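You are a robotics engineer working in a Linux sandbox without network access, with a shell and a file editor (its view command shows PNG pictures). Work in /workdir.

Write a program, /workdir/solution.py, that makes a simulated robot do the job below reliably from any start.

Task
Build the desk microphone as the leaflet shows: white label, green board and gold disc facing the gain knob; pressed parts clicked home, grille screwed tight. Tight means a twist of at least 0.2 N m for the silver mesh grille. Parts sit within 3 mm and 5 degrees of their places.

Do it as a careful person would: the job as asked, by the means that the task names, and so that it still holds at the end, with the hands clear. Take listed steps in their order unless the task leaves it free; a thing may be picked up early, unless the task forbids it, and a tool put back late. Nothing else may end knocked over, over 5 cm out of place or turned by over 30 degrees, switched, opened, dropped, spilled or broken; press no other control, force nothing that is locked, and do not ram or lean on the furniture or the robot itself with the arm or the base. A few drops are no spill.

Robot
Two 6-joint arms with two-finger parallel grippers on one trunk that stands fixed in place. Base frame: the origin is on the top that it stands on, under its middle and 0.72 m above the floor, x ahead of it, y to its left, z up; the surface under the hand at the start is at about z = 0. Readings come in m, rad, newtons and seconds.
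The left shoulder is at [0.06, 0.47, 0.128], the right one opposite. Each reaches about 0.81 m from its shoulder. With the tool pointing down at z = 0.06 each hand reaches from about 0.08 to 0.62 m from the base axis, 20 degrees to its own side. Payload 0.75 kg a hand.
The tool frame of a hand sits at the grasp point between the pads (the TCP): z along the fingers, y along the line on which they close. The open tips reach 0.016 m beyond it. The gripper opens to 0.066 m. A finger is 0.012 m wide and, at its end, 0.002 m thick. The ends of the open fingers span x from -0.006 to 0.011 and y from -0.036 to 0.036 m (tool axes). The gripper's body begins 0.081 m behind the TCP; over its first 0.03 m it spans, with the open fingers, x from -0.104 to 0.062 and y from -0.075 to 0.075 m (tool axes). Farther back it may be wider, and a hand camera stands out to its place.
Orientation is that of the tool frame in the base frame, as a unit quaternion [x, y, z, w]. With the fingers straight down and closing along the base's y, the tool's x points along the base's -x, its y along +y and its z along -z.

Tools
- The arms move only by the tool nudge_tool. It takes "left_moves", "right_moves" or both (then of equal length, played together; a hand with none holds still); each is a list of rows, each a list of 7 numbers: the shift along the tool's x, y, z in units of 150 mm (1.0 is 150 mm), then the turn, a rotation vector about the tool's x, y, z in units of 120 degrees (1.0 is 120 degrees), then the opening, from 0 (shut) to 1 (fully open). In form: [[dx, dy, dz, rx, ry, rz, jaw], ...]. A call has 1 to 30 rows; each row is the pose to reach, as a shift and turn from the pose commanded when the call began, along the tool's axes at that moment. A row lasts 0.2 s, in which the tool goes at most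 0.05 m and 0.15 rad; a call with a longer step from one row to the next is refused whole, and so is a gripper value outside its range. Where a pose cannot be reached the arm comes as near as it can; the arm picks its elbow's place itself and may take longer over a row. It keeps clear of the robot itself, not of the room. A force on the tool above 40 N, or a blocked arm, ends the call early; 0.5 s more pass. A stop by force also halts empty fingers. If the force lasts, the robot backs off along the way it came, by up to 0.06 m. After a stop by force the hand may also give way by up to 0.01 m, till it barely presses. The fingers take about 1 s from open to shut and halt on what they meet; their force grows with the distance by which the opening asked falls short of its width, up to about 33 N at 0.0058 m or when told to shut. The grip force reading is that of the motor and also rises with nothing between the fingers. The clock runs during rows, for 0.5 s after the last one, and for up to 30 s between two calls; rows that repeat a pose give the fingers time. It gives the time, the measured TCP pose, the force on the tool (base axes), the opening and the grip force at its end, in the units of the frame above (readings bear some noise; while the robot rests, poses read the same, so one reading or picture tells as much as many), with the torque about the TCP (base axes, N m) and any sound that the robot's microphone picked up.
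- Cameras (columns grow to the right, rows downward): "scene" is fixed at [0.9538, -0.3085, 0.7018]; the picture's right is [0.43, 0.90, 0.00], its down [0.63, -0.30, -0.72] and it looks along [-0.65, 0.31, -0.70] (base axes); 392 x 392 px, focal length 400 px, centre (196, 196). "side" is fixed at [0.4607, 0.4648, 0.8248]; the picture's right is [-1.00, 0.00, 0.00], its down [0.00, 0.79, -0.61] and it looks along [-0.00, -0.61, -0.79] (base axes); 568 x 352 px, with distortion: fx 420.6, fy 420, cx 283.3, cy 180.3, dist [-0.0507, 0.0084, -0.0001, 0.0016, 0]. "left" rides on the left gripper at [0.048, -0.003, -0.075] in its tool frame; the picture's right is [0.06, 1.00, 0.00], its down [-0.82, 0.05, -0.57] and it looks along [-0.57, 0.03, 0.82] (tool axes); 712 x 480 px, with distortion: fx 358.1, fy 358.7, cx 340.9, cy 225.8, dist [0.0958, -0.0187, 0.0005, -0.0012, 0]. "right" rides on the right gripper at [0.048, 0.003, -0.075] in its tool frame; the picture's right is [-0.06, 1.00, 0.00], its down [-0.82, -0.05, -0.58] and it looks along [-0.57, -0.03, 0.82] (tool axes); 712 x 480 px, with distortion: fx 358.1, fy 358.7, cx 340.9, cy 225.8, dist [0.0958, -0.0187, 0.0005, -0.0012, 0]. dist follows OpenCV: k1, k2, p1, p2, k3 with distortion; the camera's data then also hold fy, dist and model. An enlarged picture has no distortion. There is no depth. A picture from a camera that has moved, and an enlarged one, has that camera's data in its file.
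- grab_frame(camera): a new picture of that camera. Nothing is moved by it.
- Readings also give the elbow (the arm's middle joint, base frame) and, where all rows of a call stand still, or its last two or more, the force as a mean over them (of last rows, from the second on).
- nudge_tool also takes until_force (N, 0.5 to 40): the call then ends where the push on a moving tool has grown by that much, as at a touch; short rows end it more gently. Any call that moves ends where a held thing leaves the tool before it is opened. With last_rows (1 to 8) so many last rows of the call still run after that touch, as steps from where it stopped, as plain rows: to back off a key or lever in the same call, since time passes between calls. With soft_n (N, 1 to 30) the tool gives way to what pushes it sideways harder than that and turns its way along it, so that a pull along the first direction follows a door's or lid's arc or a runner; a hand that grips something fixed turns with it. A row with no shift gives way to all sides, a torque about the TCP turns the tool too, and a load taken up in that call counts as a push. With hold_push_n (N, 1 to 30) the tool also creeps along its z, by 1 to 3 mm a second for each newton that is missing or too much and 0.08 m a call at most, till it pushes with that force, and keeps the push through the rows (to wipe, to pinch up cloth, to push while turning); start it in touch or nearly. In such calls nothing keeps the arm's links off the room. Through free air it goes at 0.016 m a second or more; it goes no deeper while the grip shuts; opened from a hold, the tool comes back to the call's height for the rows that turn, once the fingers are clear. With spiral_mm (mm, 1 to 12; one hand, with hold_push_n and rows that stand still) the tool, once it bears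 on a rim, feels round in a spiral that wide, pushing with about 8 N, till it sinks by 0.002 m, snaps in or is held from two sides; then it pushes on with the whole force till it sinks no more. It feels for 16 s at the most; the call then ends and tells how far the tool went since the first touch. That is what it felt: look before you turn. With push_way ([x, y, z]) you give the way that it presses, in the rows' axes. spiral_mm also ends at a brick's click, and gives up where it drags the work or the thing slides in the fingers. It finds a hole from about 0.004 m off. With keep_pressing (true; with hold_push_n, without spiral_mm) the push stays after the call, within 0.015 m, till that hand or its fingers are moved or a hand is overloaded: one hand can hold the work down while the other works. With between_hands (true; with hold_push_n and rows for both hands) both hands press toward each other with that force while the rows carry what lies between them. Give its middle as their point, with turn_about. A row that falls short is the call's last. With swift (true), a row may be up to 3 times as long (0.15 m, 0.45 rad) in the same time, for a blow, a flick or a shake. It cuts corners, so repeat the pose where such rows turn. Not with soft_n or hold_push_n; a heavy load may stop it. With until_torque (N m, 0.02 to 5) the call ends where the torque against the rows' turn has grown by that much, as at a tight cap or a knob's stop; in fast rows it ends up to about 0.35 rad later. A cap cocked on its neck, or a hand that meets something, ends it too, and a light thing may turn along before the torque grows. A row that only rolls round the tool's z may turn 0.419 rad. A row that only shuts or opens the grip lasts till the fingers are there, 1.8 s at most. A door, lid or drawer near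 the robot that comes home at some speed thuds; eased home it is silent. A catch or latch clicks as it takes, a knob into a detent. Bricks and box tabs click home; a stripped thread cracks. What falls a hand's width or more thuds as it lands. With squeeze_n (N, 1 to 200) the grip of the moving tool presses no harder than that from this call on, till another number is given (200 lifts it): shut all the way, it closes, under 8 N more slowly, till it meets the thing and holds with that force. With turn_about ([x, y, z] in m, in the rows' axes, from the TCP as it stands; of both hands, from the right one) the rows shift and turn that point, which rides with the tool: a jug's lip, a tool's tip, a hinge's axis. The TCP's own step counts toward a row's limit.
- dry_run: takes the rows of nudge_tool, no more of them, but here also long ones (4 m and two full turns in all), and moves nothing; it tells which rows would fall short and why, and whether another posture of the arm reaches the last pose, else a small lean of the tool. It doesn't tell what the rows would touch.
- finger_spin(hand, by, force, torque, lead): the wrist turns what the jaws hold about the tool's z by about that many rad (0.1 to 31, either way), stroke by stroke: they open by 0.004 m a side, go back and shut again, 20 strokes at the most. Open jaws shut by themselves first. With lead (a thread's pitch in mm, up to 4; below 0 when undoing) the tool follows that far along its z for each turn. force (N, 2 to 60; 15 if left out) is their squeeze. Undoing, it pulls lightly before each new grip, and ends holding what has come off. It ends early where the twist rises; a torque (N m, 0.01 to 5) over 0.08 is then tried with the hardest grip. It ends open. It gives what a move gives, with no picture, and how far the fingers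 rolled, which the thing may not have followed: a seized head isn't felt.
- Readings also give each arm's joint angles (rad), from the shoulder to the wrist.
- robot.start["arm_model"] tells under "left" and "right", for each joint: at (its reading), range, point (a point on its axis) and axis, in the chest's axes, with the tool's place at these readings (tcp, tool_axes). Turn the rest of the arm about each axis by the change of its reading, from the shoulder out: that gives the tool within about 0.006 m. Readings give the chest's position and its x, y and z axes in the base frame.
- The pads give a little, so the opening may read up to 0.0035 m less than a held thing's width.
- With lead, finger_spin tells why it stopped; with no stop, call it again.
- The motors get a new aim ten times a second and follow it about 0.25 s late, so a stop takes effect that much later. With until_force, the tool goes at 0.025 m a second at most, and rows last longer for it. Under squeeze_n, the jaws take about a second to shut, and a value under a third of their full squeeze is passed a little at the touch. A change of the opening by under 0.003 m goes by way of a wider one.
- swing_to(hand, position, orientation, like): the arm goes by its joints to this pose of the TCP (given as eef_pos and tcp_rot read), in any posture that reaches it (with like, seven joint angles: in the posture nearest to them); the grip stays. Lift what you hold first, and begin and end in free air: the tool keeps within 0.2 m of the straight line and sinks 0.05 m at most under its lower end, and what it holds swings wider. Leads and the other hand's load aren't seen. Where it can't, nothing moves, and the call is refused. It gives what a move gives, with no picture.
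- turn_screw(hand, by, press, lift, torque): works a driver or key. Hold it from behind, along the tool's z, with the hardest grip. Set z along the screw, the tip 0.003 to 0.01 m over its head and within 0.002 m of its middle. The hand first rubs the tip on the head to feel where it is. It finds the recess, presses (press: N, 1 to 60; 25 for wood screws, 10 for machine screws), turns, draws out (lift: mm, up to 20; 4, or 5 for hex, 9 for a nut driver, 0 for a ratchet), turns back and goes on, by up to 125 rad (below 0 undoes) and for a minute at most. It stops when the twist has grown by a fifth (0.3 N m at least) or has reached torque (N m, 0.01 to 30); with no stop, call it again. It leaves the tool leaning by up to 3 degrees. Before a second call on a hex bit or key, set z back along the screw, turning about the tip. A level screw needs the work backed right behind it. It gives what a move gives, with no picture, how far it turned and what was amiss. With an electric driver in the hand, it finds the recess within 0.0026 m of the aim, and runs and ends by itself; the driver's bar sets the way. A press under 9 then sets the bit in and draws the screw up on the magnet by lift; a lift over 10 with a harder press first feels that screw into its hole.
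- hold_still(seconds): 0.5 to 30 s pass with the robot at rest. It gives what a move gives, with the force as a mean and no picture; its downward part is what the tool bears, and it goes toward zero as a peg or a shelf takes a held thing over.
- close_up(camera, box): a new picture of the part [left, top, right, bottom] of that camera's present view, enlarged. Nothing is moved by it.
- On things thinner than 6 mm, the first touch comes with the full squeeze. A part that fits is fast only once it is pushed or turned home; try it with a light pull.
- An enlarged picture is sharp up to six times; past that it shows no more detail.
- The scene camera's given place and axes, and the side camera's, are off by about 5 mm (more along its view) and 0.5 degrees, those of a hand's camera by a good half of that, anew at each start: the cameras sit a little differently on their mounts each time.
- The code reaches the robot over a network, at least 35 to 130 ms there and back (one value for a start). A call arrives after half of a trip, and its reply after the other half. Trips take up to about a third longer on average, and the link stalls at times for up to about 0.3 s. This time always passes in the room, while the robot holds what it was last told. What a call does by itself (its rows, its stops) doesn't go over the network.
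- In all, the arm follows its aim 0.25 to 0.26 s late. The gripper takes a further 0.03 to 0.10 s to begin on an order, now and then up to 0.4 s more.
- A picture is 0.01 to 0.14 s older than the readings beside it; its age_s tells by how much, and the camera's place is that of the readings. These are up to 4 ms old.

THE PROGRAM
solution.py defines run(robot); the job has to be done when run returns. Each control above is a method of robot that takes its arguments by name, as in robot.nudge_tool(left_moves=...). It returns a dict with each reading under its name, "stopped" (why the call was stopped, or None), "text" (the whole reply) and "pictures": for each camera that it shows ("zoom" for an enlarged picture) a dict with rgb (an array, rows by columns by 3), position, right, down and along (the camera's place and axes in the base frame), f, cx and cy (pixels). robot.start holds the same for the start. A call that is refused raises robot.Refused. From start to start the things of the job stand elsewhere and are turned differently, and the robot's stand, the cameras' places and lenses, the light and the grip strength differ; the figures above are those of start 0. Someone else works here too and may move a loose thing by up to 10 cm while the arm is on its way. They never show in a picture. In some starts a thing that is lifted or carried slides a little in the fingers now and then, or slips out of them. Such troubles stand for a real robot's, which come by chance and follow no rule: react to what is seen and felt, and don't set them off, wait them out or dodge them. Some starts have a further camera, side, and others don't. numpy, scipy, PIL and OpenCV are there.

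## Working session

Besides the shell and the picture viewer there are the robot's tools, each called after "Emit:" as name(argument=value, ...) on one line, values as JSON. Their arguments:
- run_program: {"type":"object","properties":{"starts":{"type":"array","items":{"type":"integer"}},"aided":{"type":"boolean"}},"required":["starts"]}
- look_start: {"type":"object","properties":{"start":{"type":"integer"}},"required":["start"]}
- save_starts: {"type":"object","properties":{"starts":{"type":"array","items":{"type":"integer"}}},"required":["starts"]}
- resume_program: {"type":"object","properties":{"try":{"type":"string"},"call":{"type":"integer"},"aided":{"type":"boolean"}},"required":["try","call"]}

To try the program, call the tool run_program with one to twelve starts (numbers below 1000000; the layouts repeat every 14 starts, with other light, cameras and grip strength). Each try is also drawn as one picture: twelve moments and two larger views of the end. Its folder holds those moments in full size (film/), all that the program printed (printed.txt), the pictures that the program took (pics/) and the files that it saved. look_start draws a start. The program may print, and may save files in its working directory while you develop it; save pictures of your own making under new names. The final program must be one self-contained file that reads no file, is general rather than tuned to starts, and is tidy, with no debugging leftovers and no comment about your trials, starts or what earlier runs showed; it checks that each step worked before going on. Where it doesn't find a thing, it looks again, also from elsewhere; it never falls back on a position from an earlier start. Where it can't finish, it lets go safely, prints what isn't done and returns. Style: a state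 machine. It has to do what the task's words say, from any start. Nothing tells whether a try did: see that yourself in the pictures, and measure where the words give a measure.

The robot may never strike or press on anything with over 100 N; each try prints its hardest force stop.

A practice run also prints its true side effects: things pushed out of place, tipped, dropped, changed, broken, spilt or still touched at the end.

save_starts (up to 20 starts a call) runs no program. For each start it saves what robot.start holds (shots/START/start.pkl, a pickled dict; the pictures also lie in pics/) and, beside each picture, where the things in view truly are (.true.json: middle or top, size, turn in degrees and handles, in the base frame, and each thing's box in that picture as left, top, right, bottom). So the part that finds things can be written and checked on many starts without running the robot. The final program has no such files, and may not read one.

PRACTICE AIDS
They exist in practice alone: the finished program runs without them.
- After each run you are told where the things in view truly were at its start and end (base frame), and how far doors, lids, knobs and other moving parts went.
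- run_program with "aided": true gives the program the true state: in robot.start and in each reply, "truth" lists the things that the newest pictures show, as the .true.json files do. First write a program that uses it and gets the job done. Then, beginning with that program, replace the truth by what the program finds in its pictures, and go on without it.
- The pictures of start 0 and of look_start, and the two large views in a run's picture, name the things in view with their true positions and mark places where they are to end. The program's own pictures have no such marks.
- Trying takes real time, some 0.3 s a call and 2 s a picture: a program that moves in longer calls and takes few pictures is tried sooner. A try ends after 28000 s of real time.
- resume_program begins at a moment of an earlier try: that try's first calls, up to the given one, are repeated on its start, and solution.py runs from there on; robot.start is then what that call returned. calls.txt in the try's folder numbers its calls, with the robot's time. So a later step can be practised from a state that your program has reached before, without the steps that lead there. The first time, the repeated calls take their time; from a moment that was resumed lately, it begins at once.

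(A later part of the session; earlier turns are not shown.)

```bash
cd /workdir && wc -l vision.py parts.py search.py arm.py bench.py job.py devrun.py && grep "FELL\|DROP\|END" runs/037_start*/log.txt | cut -c1-220
```

```text
17:50 fixes: slide search (find_slid), put_back state, release opening; build.py -> final.py. running 6 aided next
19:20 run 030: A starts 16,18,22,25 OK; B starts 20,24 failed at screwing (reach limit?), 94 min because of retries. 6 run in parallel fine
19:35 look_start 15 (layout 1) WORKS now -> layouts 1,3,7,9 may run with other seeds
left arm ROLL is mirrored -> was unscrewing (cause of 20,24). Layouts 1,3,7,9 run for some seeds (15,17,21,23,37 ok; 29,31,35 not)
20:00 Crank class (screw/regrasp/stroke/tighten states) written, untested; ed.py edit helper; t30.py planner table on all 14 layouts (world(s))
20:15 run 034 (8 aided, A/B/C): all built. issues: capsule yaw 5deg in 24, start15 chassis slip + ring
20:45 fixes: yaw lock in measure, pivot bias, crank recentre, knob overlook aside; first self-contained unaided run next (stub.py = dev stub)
  414 vision.py
   47 parts.py
  155 search.py
  428 arm.py
  267 bench.py
  500 job.py
   84 devrun.py
 1895 total
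runs/037_start0/log.txt:      DROP foam row 3 of 25 [0.268 0.128 0.174]
runs/037_start0/log.txt:FELL foam {'name': 'red foam windscreen', 'centre': [0.436, 0.062, 0.036], 'size': [0.058, 0.058, 0.057], 'yaw': -154.0, 'tilt': 90, 'foot_top_z': [0.003, 0.07]}
runs/037_start0/log.txt:      DROP grille row 10 of 25 [0.246 0.016 0.233]
runs/037_start0/log.txt:FELL grille {'name': 'silver mesh grille', 'centre': [0.212, 0.13, 0.031], 'size': [0.047, 0.047, 0.057], 'yaw': -92.0, 'tilt': 90, 'foot_top_z': [-0.001, 0.063]}
runs/037_start0/log.txt:      DROP capsule row 6 of 13 [ 0.331 -0.114  0.252]
runs/037_start0/log.txt:FELL capsule {'name': 'gold microphone capsule', 'centre': [0.273, -0.043, 0.02], 'size': [0.03, 0.018, 0.04], 'yaw': -164.0, 'tilt': 77, 'foot_top_z': [0.001, 0.04]}
runs/037_start0/log.txt:      DROP ring row 11 of 24 [0.345 0.004 0.18 ]
runs/037_start0/log.txt:FELL ring {'name': 'gold trim ring', 'centre': [0.345, 0.02, 0.012], 'size': [0.049, 0.049, 0.01], 'yaw': -173.0, 'tilt': 0, 'foot_top_z': [0.007, 0.017]}
runs/037_start0/log.txt:      DROP tube row 15 of 25 [ 0.474 -0.162  0.232]
runs/037_start0/log.txt:FELL tube {'name': 'blue body tube', 'centre': [0.475, -0.111, 0.03], 'size': [0.047, 0.047, 0.05], 'yaw': -132.0, 'tilt': 90, 'foot_top_z': [-0.003, 0.063]}
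runs/037_start0/log.txt:      DROP chassis row 1 of 14 [ 0.491 -0.236  0.208]
runs/037_start0/log.txt:FELL chassis {'name': 'microphone chassis', 'centre': [0.513, -0.253, 0.056], 'size': [0.046, 0.046, 0.098], 'yaw': 136.0, 'tilt': 0, 'foot_top_z': [0.007, 0.105]}
runs/037_start0/log.txt:      DROP mount row 4 of 10 [ 0.375 -0.151  0.114]
runs/037_start0/log.txt:FELL mount {'name': 'black shock mount', 'centre': [0.398, -0.148, 0.024], 'size': [0.058, 0.058, 0.032], 'yaw': 140.0, 'tilt': 6, 'foot_top_z': [0.005, 0.043]}
runs/037_start0/log.txt:FELL knob {'name': 'orange gain knob', 'centre': [0.512, -0.104, 0.014], 'size': [0.018, 0.018, 0.014], 'yaw': 140.0, 'tilt': 0, 'foot_top_z': [0.007, 0.021]}
runs/037_start0/log.txt:END 182
runs/037_start13/log.txt:      DROP foam row 10 of 19 [0.327 0.086 0.3  ]
runs/037_start13/log.txt:FELL foam {'name': 'red foam windscreen', 'centre': [0.501, -0.018, 0.036], 'size': [0.058, 0.058, 0.057], 'yaw': 55.0, 'tilt': 89, 'foot_top_z': [0.001, 0.07]}
runs/037_start13/log.txt:      DROP grille row 3 of 18 [0.384 0.133 0.184]
runs/037_start13/log.txt:FELL grille {'name': 'silver mesh grille', 'centre': [0.465, 0.148, 0.031], 'size': [0.047, 0.047, 0.057], 'yaw': 75.0, 'tilt': 90, 'foot_top_z': [-0.001, 0.062]}
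runs/037_start13/log.txt:      DROP capsule row 1 of 12 [0.321 0.067 0.161]
runs/037_start13/log.txt:FELL capsule {'name': 'gold microphone capsule', 'centre': [0.367, 0.065, 0.015], 'size': [0.03, 0.018, 0.04], 'yaw': -19.0, 'tilt': 98, 'foot_top_z': [0.003, 0.026]}
runs/037_start13/log.txt:FELL ring {'name': 'gold trim ring', 'centre': [0.495, 0.061, 0.012], 'size': [0.049, 0.049, 0.01], 'yaw': 41.0, 'tilt': 0, 'foot_top_z': [0.007, 0.017]}
runs/037_start13/log.txt:      DROP tube row 4 of 24 [ 0.203 -0.205  0.151]
runs/037_start13/log.txt:FELL tube {'name': 'blue body tube', 'centre': [0.228, -0.184, 0.038], 'size': [0.047, 0.047, 0.05], 'yaw': 27.0, 'tilt': 67, 'foot_top_z': [0.005, 0.072]}
runs/037_start13/log.txt:      DROP chassis row 7 of 20 [ 0.158 -0.116  0.365]
runs/037_start13/log.txt:FELL chassis {'name': 'microphone chassis', 'centre': [0.055, -0.08, 0.026], 'size': [0.046, 0.046, 0.098], 'yaw': 43.0, 'tilt': 99, 'foot_top_z': [-0.013, 0.064]}
runs/037_start13/log.txt:      DROP mount row 10 of 19 [ 0.341 -0.028  0.203]
runs/037_start13/log.txt:FELL mount {'name': 'black shock mount', 'centre': [0.392, 0.098, 0.027], 'size': [0.058, 0.058, 0.032], 'yaw': 119.0, 'tilt': 33, 'foot_top_z': [-0.002, 0.056]}
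runs/037_start13/log.txt:FELL knob {'name': 'orange gain knob', 'centre': [0.245, -0.164, 0.014], 'size': [0.018, 0.018, 0.014], 'yaw': 48.0, 'tilt': 0, 'foot_top_z': [0.007, 0.021]}
runs/037_start13/log.txt:END 170
runs/037_start15/log.txt:      DROP foam row 9 of 20 [0.352 0.077 0.29 ]
runs/037_start15/log.txt:FELL foam {'name': 'red foam windscreen', 'centre': [0.569, 0.008, 0.036], 'size': [0.058, 0.058, 0.057], 'yaw': 60.0, 'tilt': 89, 'foot_top_z': [0.001, 0.07]}
runs/037_start15/log.txt:      DROP grille row 6 of 17 [0.422 0.166 0.255]
runs/037_start15/log.txt:FELL grille {'name': 'silver mesh grille', 'centre': [0.523, 0.244, 0.031], 'size': [0.047, 0.047, 0.057], 'yaw': 133.0, 'tilt': 90, 'foot_top_z': [0.003, 0.058]}
runs/037_start15/log.txt:FELL capsule {'name': 'gold microphone capsule', 'centre': [0.432, 0.16, 0.02], 'size': [0.03, 0.018, 0.04], 'yaw': 45.0, 'tilt': 77, 'foot_top_z': [0.001, 0.04]}
runs/037_start15/log.txt:      DROP ring row 6 of 14 [0.355 0.09  0.226]
runs/037_start15/log.txt:FELL ring {'name': 'gold trim ring', 'centre': [0.475, 0.097, 0.012], 'size': [0.049, 0.049, 0.01], 'yaw': 163.0, 'tilt': 180, 'foot_top_z': [0.007, 0.017]}
runs/037_start15/log.txt:      DROP tube row 5 of 25 [ 0.307 -0.122  0.132]
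runs/037_start15/log.txt:FELL tube {'name': 'blue body tube', 'centre': [0.352, -0.134, 0.031], 'size': [0.047, 0.047, 0.05], 'yaw': 81.0, 'tilt': 90, 'foot_top_z': [-0.002, 0.064]}
runs/037_start15/log.txt:FELL chassis {'name': 'microphone chassis', 'centre': [0.188, -0.09, 0.056], 'size': [0.046, 0.046, 0.098], 'yaw': 46.0, 'tilt': 0, 'foot_top_z': [0.007, 0.105]}
runs/037_start15/log.txt:      DROP mount row 5 of 10 [0.296 0.061 0.124]
runs/037_start15/log.txt:FELL mount {'name': 'black shock mount', 'centre': [0.08, 0.011, 0.016], 'size': [0.058, 0.058, 0.032], 'yaw': -74.0, 'tilt': 0, 'foot_top_z': [0.0, 0.032]}
runs/037_start15/log.txt:      DROP knob row 11 of 23 [ 0.341 -0.06   0.132]
runs/037_start15/log.txt:FELL knob {'name': 'orange gain knob', 'centre': [0.292, -0.11, 0.014], 'size': [0.018, 0.018, 0.014], 'yaw': 70.0, 'tilt': 0, 'foot_top_z': [0.007, 0.021]}
runs/037_start15/log.txt:END 172
runs/037_start5/log.txt:      DROP foam row 14 of 25 [0.285 0.052 0.19 ]
runs/037_start5/log.txt:FELL foam {'name': 'red foam windscreen', 'centre': [0.292, 0.088, 0.042], 'size': [0.058, 0.058, 0.057], 'yaw': -173.0, 'tilt': 15, 'foot_top_z': [0.004, 0.08]}
runs/037_start5/log.txt:      DROP grille row 10 of 26 [0.235 0.033 0.229]
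runs/037_start5/log.txt:FELL grille {'name': 'silver mesh grille', 'centre': [0.071, 0.327, 0.024], 'size': [0.047, 0.047, 0.057], 'yaw': 115.0, 'tilt': 90, 'foot_top_z': [-0.006, 0.053]}
runs/037_start5/log.txt:FELL capsule {'name': 'gold microphone capsule', 'centre': [0.258, 0.013, 0.02], 'size': [0.03, 0.018, 0.04], 'yaw': 134.0, 'tilt': 77, 'foot_top_z': [0.001, 0.04]}
runs/037_start5/log.txt:      DROP ring row 1 of 26 [0.324 0.086 0.119]
runs/037_start5/log.txt:FELL ring {'name': 'gold trim ring', 'centre': [0.314, 0.099, 0.012], 'size': [0.049, 0.049, 0.01], 'yaw': 136.0, 'tilt': 0, 'foot_top_z': [0.007, 0.017]}
runs/037_start5/log.txt:      DROP tube row 13 of 25 [ 0.475 -0.165  0.193]
runs/037_start5/log.txt:FELL tube {'name': 'blue body tube', 'centre': [0.464, -0.206, 0.031], 'size': [0.047, 0.047, 0.05], 'yaw': 121.0, 'tilt': 90, 'foot_top_z': [0.0, 0.061]}
runs/037_start5/log.txt:      DROP chassis row 7 of 13 [ 0.369 -0.128  0.202]
runs/037_start5/log.txt:FELL chassis {'name': 'microphone chassis', 'centre': [0.234, -0.182, 0.022], 'size': [0.046, 0.046, 0.098], 'yaw': -123.0, 'tilt': 92, 'foot_top_z': [-0.008, 0.051]}
runs/037_start5/log.txt:FELL mount {'name': 'black shock mount', 'centre': [0.416, -0.173, 0.023], 'size': [0.058, 0.058, 0.032], 'yaw': 133.0, 'tilt': 0, 'foot_top_z': [0.007, 0.039]}
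runs/037_start5/log.txt:      DROP knob row 6 of 18 [ 0.366 -0.025  0.182]
runs/037_start5/log.txt:FELL knob {'name': 'orange gain knob', 'centre': [0.454, -0.058, 0.014], 'size': [0.018, 0.018, 0.014], 'yaw': 128.0, 'tilt': 0, 'foot_top_z': [0.007, 0.021]}
runs/037_start5/log.txt:END 166
```

```bash
cd /workdir && cat job.py
```

```text
from bench import *


# ---------------------------------------------------------------- the job

SETBACKS_PER_PART = 8
HOVER = 7 * MM
TRIALS = [0, 0, 1.3 * MM, -1.3 * MM, 1.3 * MM, -1.3 * MM]  # offsets, away from the camera, for a part that catches on a rim
TIGHT_READING = 0.42  # N m; the wrist's own friction is part of the reading


def sound(fit, support=0.3, count=30):
    return fit.support > support and fit.count > count


class Job:
    """A state machine. Each state is a method that returns the next one, or raises a Setback."""

    def __init__(self, robot):
        self.rig = Rig(robot)
        self.bench = Bench(self.rig)
        self.todo, self.setbacks = list(STEPS), 0
        self.arm = self.grip = self.origin = self.crank = None
        self.seen = self.held = self.seat = None  # fits: the loose part, the part in the tool's frame, its seat
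        self.gates, self.catches, self.bias, self.left_at, self.turned = [], 0, np.zeros(3), 0.0, 0.0

    def run(self, state):
        while state:
            try:
                state = state()
            except (Setback, self.rig.robot.Refused) as trouble:
                print(f"Setback: {trouble}")
                self.setbacks += 1
                remedy = getattr(trouble, "remedy", None) or self.recover
                endings = [remedy] * SETBACKS_PER_PART + [self.give_up, self.give_up, self.finish, self.finish, self.report]
                state = endings[self.setbacks - 1]

    @property
    def name(self):
        return self.todo[0]

    @property
    def part(self):
        return KIT[self.name]

    @property
    def step(self):
        return STEPS[self.name]

    @property
    def foot(self):
        return self.held.T[:3, 3]

    # ------------------------------------------------------------ seeing

    def look(self, points, cov):
        """A picture from the working hand that takes in the points, with room for their doubt."""
        picture = self.rig.look(self.arm.side, points, 5 * MM + 2.5 * np.sqrt(np.diag(cov)[:3].max()))
        if self.held:
            picture.screen += shifted(self.part.body, self.arm.tool @ self.held.T)
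        return picture

    def discover(self, name, frame=np.eye(4), without=None):
        """Sights a thing at its place, and corrects that place and the arm's error. Gives the fit of a frame on the thing."""
        body, T = shifted(self.bench.body(name, without), inverse(frame)), self.bench.places[name] @ frame
        for unsure in (4 * MM, 20 * MM):
            sigmas = [unsure, unsure, 0.2 * MM, 0, 0, unsure / 0.1]
            cov = self.arm.sight_doubt(T[:3, 3]) + np.diag(np.square(sigmas))
            picture = self.look(corners(shifted(body, T)), cov)
            picture.screen += shifted(KIT[without].body, T) if without else []
            fit = locate(picture, body, T, cov)
            if sound(fit, count=80):
                fit.T = self.arm.learn(fit.T, T, sigmas[:5] + [sigmas[5] if KIT[name].keyed else 9])
                self.bench.settle(name, fit.T @ inverse(frame))
                return fit
        del self.bench.places[name]
        self.arm.error_cov = self.arm.error_cov + FIRST_ERROR / 4
        raise Setback(f"the {KIT[name].title} isn't where it was")

    def follow_up(self, body, fit):
        """Sights a body anew after a short move."""
        cov = fit.cov + doubt(1.2 * MM, 0.6 * DEG)
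        new = locate(self.look(corners(shifted(body, fit.T)), cov), body, fit.T, cov)
        if not sound(new, 0.28):
            raise Setback(f"the camera has lost the {self.part.title}")
        return new

    def holding(self):
        return self.held is not None and self.arm.width > 4 * MM

    def load(self):
        return corners(shifted(self.part.body, self.held.T)) if self.held else ()

    def refit_held(self, points=(), beside=()):
        """Finds how the part sits in the fingers, in a picture that also shows the points. Gives the picture."""
        arm, body = self.arm, self.part.body
        if not self.holding():
            raise Setback(f"the {self.part.title} isn't in the fingers")
        picture = self.rig.look(arm.side, np.array([*carry(arm.tool, self.load()), *points]), 8 * MM)
        T, fingers_only = arm.tool @ self.held.T, picture.screen
        picture.screen = fingers_only + list(beside)
        lever = T[:3, 3] - carry(arm.tool, PAD)
        fit = locate(picture, body, T, doubt(0.7 * MM, 1.2 * DEG, lever))
        if fit.support < 0.8 * self.held.support:
            fit = max(fit, locate(picture, body, T, doubt(3 * MM, 6 * DEG, lever)), key=lambda option: option.support + 0.04 * (option is fit))
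        if not sound(fit):
            fit = self.find_slid(T)
        self.held = Fit(inverse(arm.tool) @ fit.T, fit.cov, fit.support)
        picture.screen = fingers_only + shifted(body, fit.T)
        return picture

    def find_slid(self, T):
        """Looks for the held part anywhere from T down to where the fingers would lose it."""
        arm, body = self.arm, self.part.body
        drops = np.arange(0, self.part.height + 8 * MM - self.step.height * MM - self.slid(), 6 * MM)
        guesses = [T @ pose((0, 0, -drop)) for drop in (0, *drops)]
        picture = self.rig.look(arm.side, corners(shifted(body, T) + shifted(body, guesses[-1])), 0.015)
        fits = [locate(picture, body, guess, doubt(2.5 * MM, 8 * DEG, guess[:3, 3] - carry(arm.tool, PAD))) for guess in guesses[1:] or guesses]
        fit = max(fits, key=lambda option: option.support)
        if sound(fit, 0.28):
            return fit
        self.held = Fit(inverse(arm.tool) @ guesses[-1], self.held.cov, 1.0)
        raise Setback(f"the camera doesn't see how the {self.part.title} sits in the fingers", self.recover if self.entered() else self.put_back)

    def measure(self):
        """Sights the held part and its seat in one picture. That is too narrow to tell the turn of a keyed seat, which is kept."""
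        body, free = shifted(self.bench.body("stand"), inverse(self.part.seat)), np.diag([1, 1, 1, 1, 1, 0.05 if self.part.keyed else 1])
        cov = free @ (self.seat.cov + doubt(0.6 * MM, 0.3 * DEG)) @ free
        around = carry(self.seat.T, [(x, y, z) for x in (-0.035, 0.035) for y in (-0.035, 0.035) for z in (-0.025, 0.01)])
        fit = locate(self.refit_held(around, shifted(body, self.seat.T)), body, self.seat.T, cov)
        if fit.count > 50 and fit.support < 0.15:
            raise Setback(f"the camera has lost the seat of the {self.part.title}")
        self.seat = fit if sound(fit) else Fit(self.seat.T, cov)

    def from_seat(self):
        """The held part's pose in the frame of its seat."""
        return inverse(self.seat.T) @ self.arm.tool @ self.held.T

    def gap(self):
        return self.from_seat()[2, 3]

    def past(self, gate):
        """Whether the held part's foot is below the rim at that height, even on its high side."""
        return self.gap() + 0.02 * max(lean_of(self.from_seat()) - 2 * DEG, 0) < gate - 2.8 * MM

    def slid(self):
        """How far the held part has slid down in the fingers."""
        return (carry(inverse(self.held.T), PAD) - carry(self.grip, PAD))[2]

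    def askew(self):
        return lean_of(self.grip @ self.held.T) > 15 * DEG

    def entered(self):
        """Whether the held part is past the first rim on its way to its seat."""
        return self.seat is not None and len(self.gates) < len(self.step.gates)

    # ------------------------------------------------------------ moving

    def goal(self, gap):
        """The tool's pose that holds the part in line with its seat, that far above it."""
        return spun(pose(self.bias) @ self.seat.T @ pose((0, 0, gap)), 0 if self.part.keyed else yaw_of(self.from_seat())) @ inverse(self.held.T)

    def descend(self, goal, point, rounds=3):
        for _ in range(rounds):
            if (carry(self.arm.tool, point) - carry(goal, point))[2] > 0.7 * MM:
                self.arm.lower(point, carry(goal, point)[2])

    def close_in(self, body, grip, point, way_in):
        """Brings the open fingers round a sighted body, by way of a place that is offset in the tool's frame."""
        def goal():
            at = carry(grip, point)
            return pose(carry(self.seen.T, at) - turn(UP * yaw_of(self.seen.T)) @ at, turn(UP * yaw_of(self.seen.T))) @ grip

        for offset in (way_in, np.zeros(3)):
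            self.arm.move(self.arm.above(goal() @ pose(offset), point, HOVER))
            self.seen = self.follow_up(body, self.seen)
        self.arm.trim(goal(), point, 0.9 * MM)
        self.descend(goal(), point)
        self.seen = self.follow_up(body, self.seen)

    def take_hold(self):
        self.close_in(self.part.body, self.grip, PAD, (0, 0, -0.035))
        self.arm.set_jaw(0)
        if abs(self.arm.width - span(self.name, self.grip) + 1 * MM) > 4 * MM:
            raise Setback(f"the fingers have missed the {self.part.title}")
        self.held = Fit(inverse(self.arm.tool) @ self.seen.T, self.seen.cov, 1.0)

    def check_grip(self):
        if (self.askew() or self.slid() > 10 * MM) and not self.entered():
            raise Setback(f"the {self.part.title} has slid in the fingers", self.put_back)

    def hover(self, gap):
        return self.arm.above(self.goal(gap), self.foot, HOVER)

    def slide_to(self, gap):
        """Moves the part along its seat's axis until it hovers over that height."""
        while not gap + 3 * MM < self.gap() < gap + HOVER + 5 * MM:
            before = self.gap()
            self.arm.move(self.hover(max(gap, before - HOVER - 0.016)), pace=6 * MM)
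            self.measure()
            if before < gap + HOVER:
                break
            if self.gap() > max(before - 5 * MM, gap + HOVER + 5 * MM) or self.askew():
                raise Setback(f"the {self.part.title} doesn't slide down")

    def push_until(self, done, forces):
        for force in forces:
            if done() or self.askew():
                break
            self.arm.push(self.arm.joints_for(self.goal(self.gap()), self.arm.q), force, self.foot)
            self.measure()
        return done()

    def let_go(self, width):
        self.arm.ramp(self.arm.q, 3)
        self.arm.set_jaw(width)
        self.held = None
        self.back_off()

    def back_off(self, distance=0.035):
        T = backed(self.arm.tool, distance)
        if self.arm.posture(T)[1] < FULL_REACH - 0.025:
            self.arm.move(T, pace=8 * MM)
        else:
            self.arm.lower(np.zeros(3), T[2, 3])

    def set_down(self, goal):
        """Lowers the held part from above the goal until it is there or stands, and lets go."""
        for _ in range(20):
            height = carry(self.arm.tool, PAD)[2]
            self.arm.lower(PAD, max(height - 6 * MM, carry(goal, PAD)[2] - 1 * MM))
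            if height - carry(self.arm.tool, PAD)[2] < 1.5 * MM:
                break
        self.let_go(opening(self.name, self.grip))

    def employ(self, arm):
        """Makes this the working arm; at its first use it finds its bearings from the stand."""
        for other in self.rig.arms.values():
            if other is not arm:
                self.bench.park(other)
        self.arm = arm
        if not arm.oriented:
            stand = self.bench.places["stand"][:3, 3]
            top = corners(self.bench.body("stand"))[:, 2].max()
            view = pose(stand) @ grip_pose(max(top, 0.09), 25 * DEG, heading_of(stand - arm.shoulder))
            arm.jaw = 1.0
            self.bench.travel(arm, viewpoint(view))
            if not arm.calibrate():
                raise Setback(f"the {arm.side} camera doesn't make out its fingers")
            self.discover("stand")
            arm.oriented = True

    # ------------------------------------------------------------ states

    def search(self):
        """Looks, with the arms out of the way, for all the things whose places aren't known."""
        for arm in self.rig.arms.values():
            self.bench.park(arm, self.load() if arm is self.arm else ())
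        loose = [name for name in self.todo[bool(self.held):] if name not in self.bench.seats]
        free_arms = [arm for arm in self.rig.arms.values() if not (self.held and arm is self.arm)]
        self.bench.find([name for name in ["stand", *loose] if name not in self.bench.places], free_arms)
        for name in ("stand", self.name):
            if name in ["stand", *loose] and name not in self.bench.places:
                raise Setback(f"the {KIT[name].title} is nowhere to be seen")
        return self.choose

    def choose(self):
        if not self.todo:
            return self.finish
        if "stand" not in self.bench.places:
            return self.search
        if self.held:
            return self.carry
        if self.name in self.bench.seats:
            return self.inspect
        if self.name not in self.bench.places:
            return self.search
        arm, self.grip = self.bench.plan_grip(self.name, self.arm)
        self.employ(arm)
        return self.approach

    def approach(self):
        self.origin, self.seat = self.bench.places[self.name], None
        self.arm.jaw = opening(self.name, self.grip) / OPEN_WIDTH
        self.bench.travel(self.arm, backed(self.origin @ self.grip, VIEW_BACK))
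        self.seen = self.discover(self.name)
        if np.linalg.norm(self.seen.T[:3, 3] - self.origin[:3, 3]) > 0.015:
            raise Setback(f"the {self.part.title} has shifted", self.choose)
        return self.grasp

    def grasp(self):
        self.take_hold()
        self.origin = self.bench.places.pop(self.name)
        self.arm.move(raised(self.arm.tool, 0.03), pace=0.01)
        self.refit_held()
        return self.carry

    def carry(self):
        self.seat = None
        self.check_grip()
        overlook = self.bench.plan_overlook(self.arm, self.name, self.held.T)
        if overlook is None:
            raise Setback(f"this grip doesn't take the {self.part.title} to its seat", self.put_back)
        self.bench.travel(self.arm, overlook, self.load())
        self.refit_held()
        self.check_grip()
        self.gates, self.catches, self.bias, self.rig.clicked = [gate * MM for gate in self.step.gates], 0, np.zeros(3), False
        self.seat = self.discover("stand", self.part.seat)
        self.arm.move(self.goal(self.gates[0] + LEEWAY), self.hover(self.gates[0]))
        self.measure()
        return self.align

    def align(self):
        gate = self.gates[0]
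        self.check_grip()
        self.slide_to(gate)
        for _ in range(3):
            if self.arm.aimed(self.goal(gate), self.foot, 0.9 * MM):
                break
            self.arm.trim(self.goal(gate), self.foot, 0.7 * MM)
            self.measure()
        return self.enter

    def enter(self):
        """Lowers the part past the next rim. If it catches, it is helped in only when it is well in line."""
        gate, before = self.gates[0], self.held.T
        self.descend(self.goal(max(gate - 5 * MM, self.step.thread * MM)), self.foot, 1)
        self.measure()
        miss = self.seat.T[:3, :2] @ self.from_seat()[:2, 3]
        in_line = np.linalg.norm(miss) < (2.5 if self.step.clicks else 1.9) * MM and lean_of(self.from_seat()) < 2.5 * DEG
        if self.push_until(lambda: self.past(gate) or self.rig.clicked, (7, 11) if in_line else ()):
            self.gates, self.bias = [] if self.rig.clicked else self.gates[1:], np.zeros(3)
            return self.align if self.gates else self.press
        if self.catches + 1 == len(TRIALS) or self.askew():
            raise Setback(f"the {self.part.title} keeps catching on a rim")
        self.catches += 1
        ahead, pivot = level(heading_of(-self.arm.tool[:3, 0])), step_between(before, self.held.T)[4]
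        if abs(pivot) > 2 * DEG:  # the side that caught has tipped up
            self.bias = self.bias - np.sign(pivot) * 0.9 * MM * ahead
        else:
            self.bias = TRIALS[self.catches] * ahead if in_line else self.bias - 0.4 * miss
        return self.align

    def press(self):
        rest = self.step.thread * MM
        if self.gap() > rest + HOVER + 5 * MM:
            self.slide_to(rest)
        if self.gap() > rest + 3 * MM:
            self.descend(self.goal(rest), self.foot, 1)
            self.measure()
        if self.step.clicks:
            home = self.push_until(lambda: self.rig.clicked, (11, 16, 21, 26, 30)) or (self.gap() < 1.2 * MM and not self.askew())
            self.rig.clicked = home
        else:
            self.push_until(lambda: False, (7,))
            home = self.push_until(lambda: self.gap() < rest + 2 * MM, (11, 15, 19))
        if not home:
            raise Setback(f"the {self.part.title} doesn't go home")
        return self.release

    def release(self):
        self.left_at = max(self.gap(), 0)
        self.grip = spun(np.eye(4), yaw_of(self.from_seat())) @ self.grip
        self.bench.seats[self.name] = self.part.seat @ pose((0, 0, self.step.thread * MM))
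        self.let_go(opening(self.name, self.grip))
        return self.inspect

    def sight_on_stand(self, heights):
        """Sights the part near one of these heights over its seat. Gives its pose from the seat, or None."""
        body, others = self.part.body, shifted(self.bench.body("stand", without=self.name), inverse(self.part.seat))
        self.seat = self.discover("stand", self.part.seat, self.name)
        guesses = [pose((0, 0, height)) for height in heights]
        picture = self.rig.look(self.arm.side, corners([piece for T in guesses for piece in shifted(body, self.seat.T @ T)]), 0.03)
        fingers_only = picture.screen
        picture.screen = fingers_only + shifted(body, self.seat.T @ guesses[0])
        base = locate(picture, others, self.seat.T, doubt(1 * MM, 0.3 * DEG)).T
        picture.screen = fingers_only + shifted(others, base)
        fits = [locate(picture, body, base @ guesses[0], doubt([0.5 * MM, 0.5 * MM, 2.5 * MM], 1.5 * DEG))]
        fits += [locate(picture, body, base @ T, doubt([1.5 * MM, 1.5 * MM, 3 * MM], 7 * DEG)) for T in guesses]
        self.seen = max(fits, key=lambda fit: fit.support + 0.06 * (fit is fits[0]))
        return inverse(base) @ self.seen.T if sound(self.seen, 0.35) else None

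    def inspect(self):
        """Checks that the part is down on its seat, or on its thread, and in line."""
        rest = (self.bench.seats[self.name] - self.part.seat)[2, 3]
        self.bench.travel(self.arm, viewpoint(self.bench.places["stand"] @ self.part.seat @ pose((0, 0, self.left_at)) @ self.grip))
        off = self.sight_on_stand([rest] + [height for height in (self.left_at, *self.gates) if height > rest + 2.5 * MM])
        if off is not None:
            aside, height, lean = np.hypot(*off[:2, 3]), off[2, 3], lean_of(off)
            print(f"The {self.part.title} is {aside / MM:.1f} mm beside and {height / MM:.1f} mm above its place, and leans {lean / DEG:.1f} degrees.")
        if self.rig.clicked if self.step.clicks else off is not None and max(aside, abs(height - rest)) < 2.6 * MM and lean < 4.5 * DEG:
            if self.step.thread and not rest and height > 1 * MM:
                self.bench.seats[self.name] = self.part.seat @ pose((0, 0, height))
                raise Setback(f"the {self.part.title} is tight but not all the way down", self.screw)
            return self.screw if rest else self.advance
        if off is not None:
            raise Setback(f"the {self.part.title} isn't home", self.regrip)
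        del self.bench.seats[self.name]
        raise Setback(f"the {self.part.title} isn't on the stand", self.search)

    def regrip(self):
        """Takes hold again of a part that is on the stand but not home."""
        self.take_hold()
        del self.bench.seats[self.name]
        self.measure()
        cocked = lean_of(self.from_seat()) > 4 * DEG
        self.gates, self.catches = [gate * MM for gate in self.step.gates if cocked or not self.past(gate * MM)], 0
        return self.align if self.gates else self.press

    def screw(self):
        """Brings the open fingers round the part, so that they can swing about its axis."""
        frame = self.bench.seats[self.name]
        axis = self.bench.places["stand"] @ frame
        arm, grip, half = self.bench.plan_strokes(axis)
        self.employ(arm)
        arm.jaw, self.grip, self.left_at = 1.0, grip_pose(0.02, 25 * DEG, heading_of(-grip[:3, 0])), 0.0
        self.bench.travel(arm, viewpoint(axis @ self.grip))
        self.seen = self.discover("stand", frame)
        self.close_in(shifted(self.bench.body("stand"), inverse(frame)), grip, np.zeros(3), (0.04, 0, 0))
        self.crank, self.turned = Crank(arm, upright(self.seen.T[:3, 3], yaw_of(self.seen.T)), grip, half), 0.0
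        return self.regrasp

    def regrasp(self):
        if self.turned > 5.5 * 360 * DEG:
            raise Setback(f"the {self.part.title} doesn't get tight")
        self.crank.unwind(self.crank.half)
        self.arm.set_jaw(0)
        if abs(self.arm.width - 2 * self.part.radius + 1 * MM) > 4 * MM:
            raise Setback(f"the fingers have missed the {self.part.title}")
        return self.stroke

    def stroke(self):
        """Turns the part clockwise, until the twist grows or the hand has to go back."""
        start = self.crank.angle
        end = max(start - 120 * DEG, -self.crank.half)
        if start - end < 10 * DEG:
            return self.regrasp
        self.turned += start - end
        return self.stroke if self.crank.turn(start, end, until_torque=0.2) else self.tighten

    def tighten(self):
        """Turns on degree by degree, until the twist shows whether the part is tight."""
        angle, twists = self.crank.angle, []
        while len(twists) < (15 if max(twists, default=0) > 0.15 else 5) and max(twists, default=0) < TIGHT_READING:
            self.crank.turn(angle, angle - 1 * DEG, 0.4 * DEG)
            angle -= 1 * DEG
            twists.append(self.crank.twist)
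        print(f"The twist reads {max(twists):.2f} N m.")
        if max(twists) < TIGHT_READING and np.median(twists[-5:]) < 0.33:
            return self.regrasp
        self.bench.seats[self.name] = self.part.seat
        self.crank.unwind(0)
        self.arm.move(self.arm.tool @ pose((0.04, 0, 0)))
        return self.inspect

    def advance(self):
        print(f"The {self.part.title} is in place.")
        self.todo, self.setbacks, self.seat = self.todo[1:], 0, None
        return self.choose

    def put_back(self):
        """Sets the held part down where it was taken from, to grip it anew."""
        self.seat, goal = None, self.origin @ self.grip
        self.arm.move(raised(self.arm.tool, LEEWAY), pace=6 * MM)
        self.bench.travel(self.arm, raised(goal, self.slid() + 0.04), self.load())
        self.arm.move(self.arm.above(raised(goal, self.slid()), PAD, 2 * HOVER))
        self.bench.settle(self.name, self.origin)
        self.set_down(goal)
        return self.choose if self.setbacks <= SETBACKS_PER_PART else self.finish

    def recover(self):
        """Gets the hand clear, with the part if it still holds it and that isn't on the stand yet."""
        over_seat = self.held and self.seat and np.hypot(*self.from_seat()[:2, 3]) < 8 * MM
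        if over_seat and (self.entered() or not self.holding()):
            return self.release
        if self.holding():
            self.arm.move(raised(self.arm.tool, LEEWAY), pace=6 * MM)
        elif self.arm and self.arm.jaw == 0:
            self.let_go(OPEN_WIDTH)
        elif self.arm and self.arm.tool[2, 3] < 0.24:
            self.back_off()
        return self.choose

    def give_up(self):
        return self.put_back if self.holding() and not self.entered() else self.finish

    def finish(self):
        if self.arm and self.arm.jaw == 0:
            self.let_go(OPEN_WIDTH)
        for arm in self.rig.arms.values():
            self.bench.park(arm)
        return self.report

    def report(self):
        print("Not done: " + ", ".join(KIT[name].title for name in self.todo) if self.todo else "The microphone is built.")


def run(robot):
    job = Job(robot)
    job.run(job.search)
```

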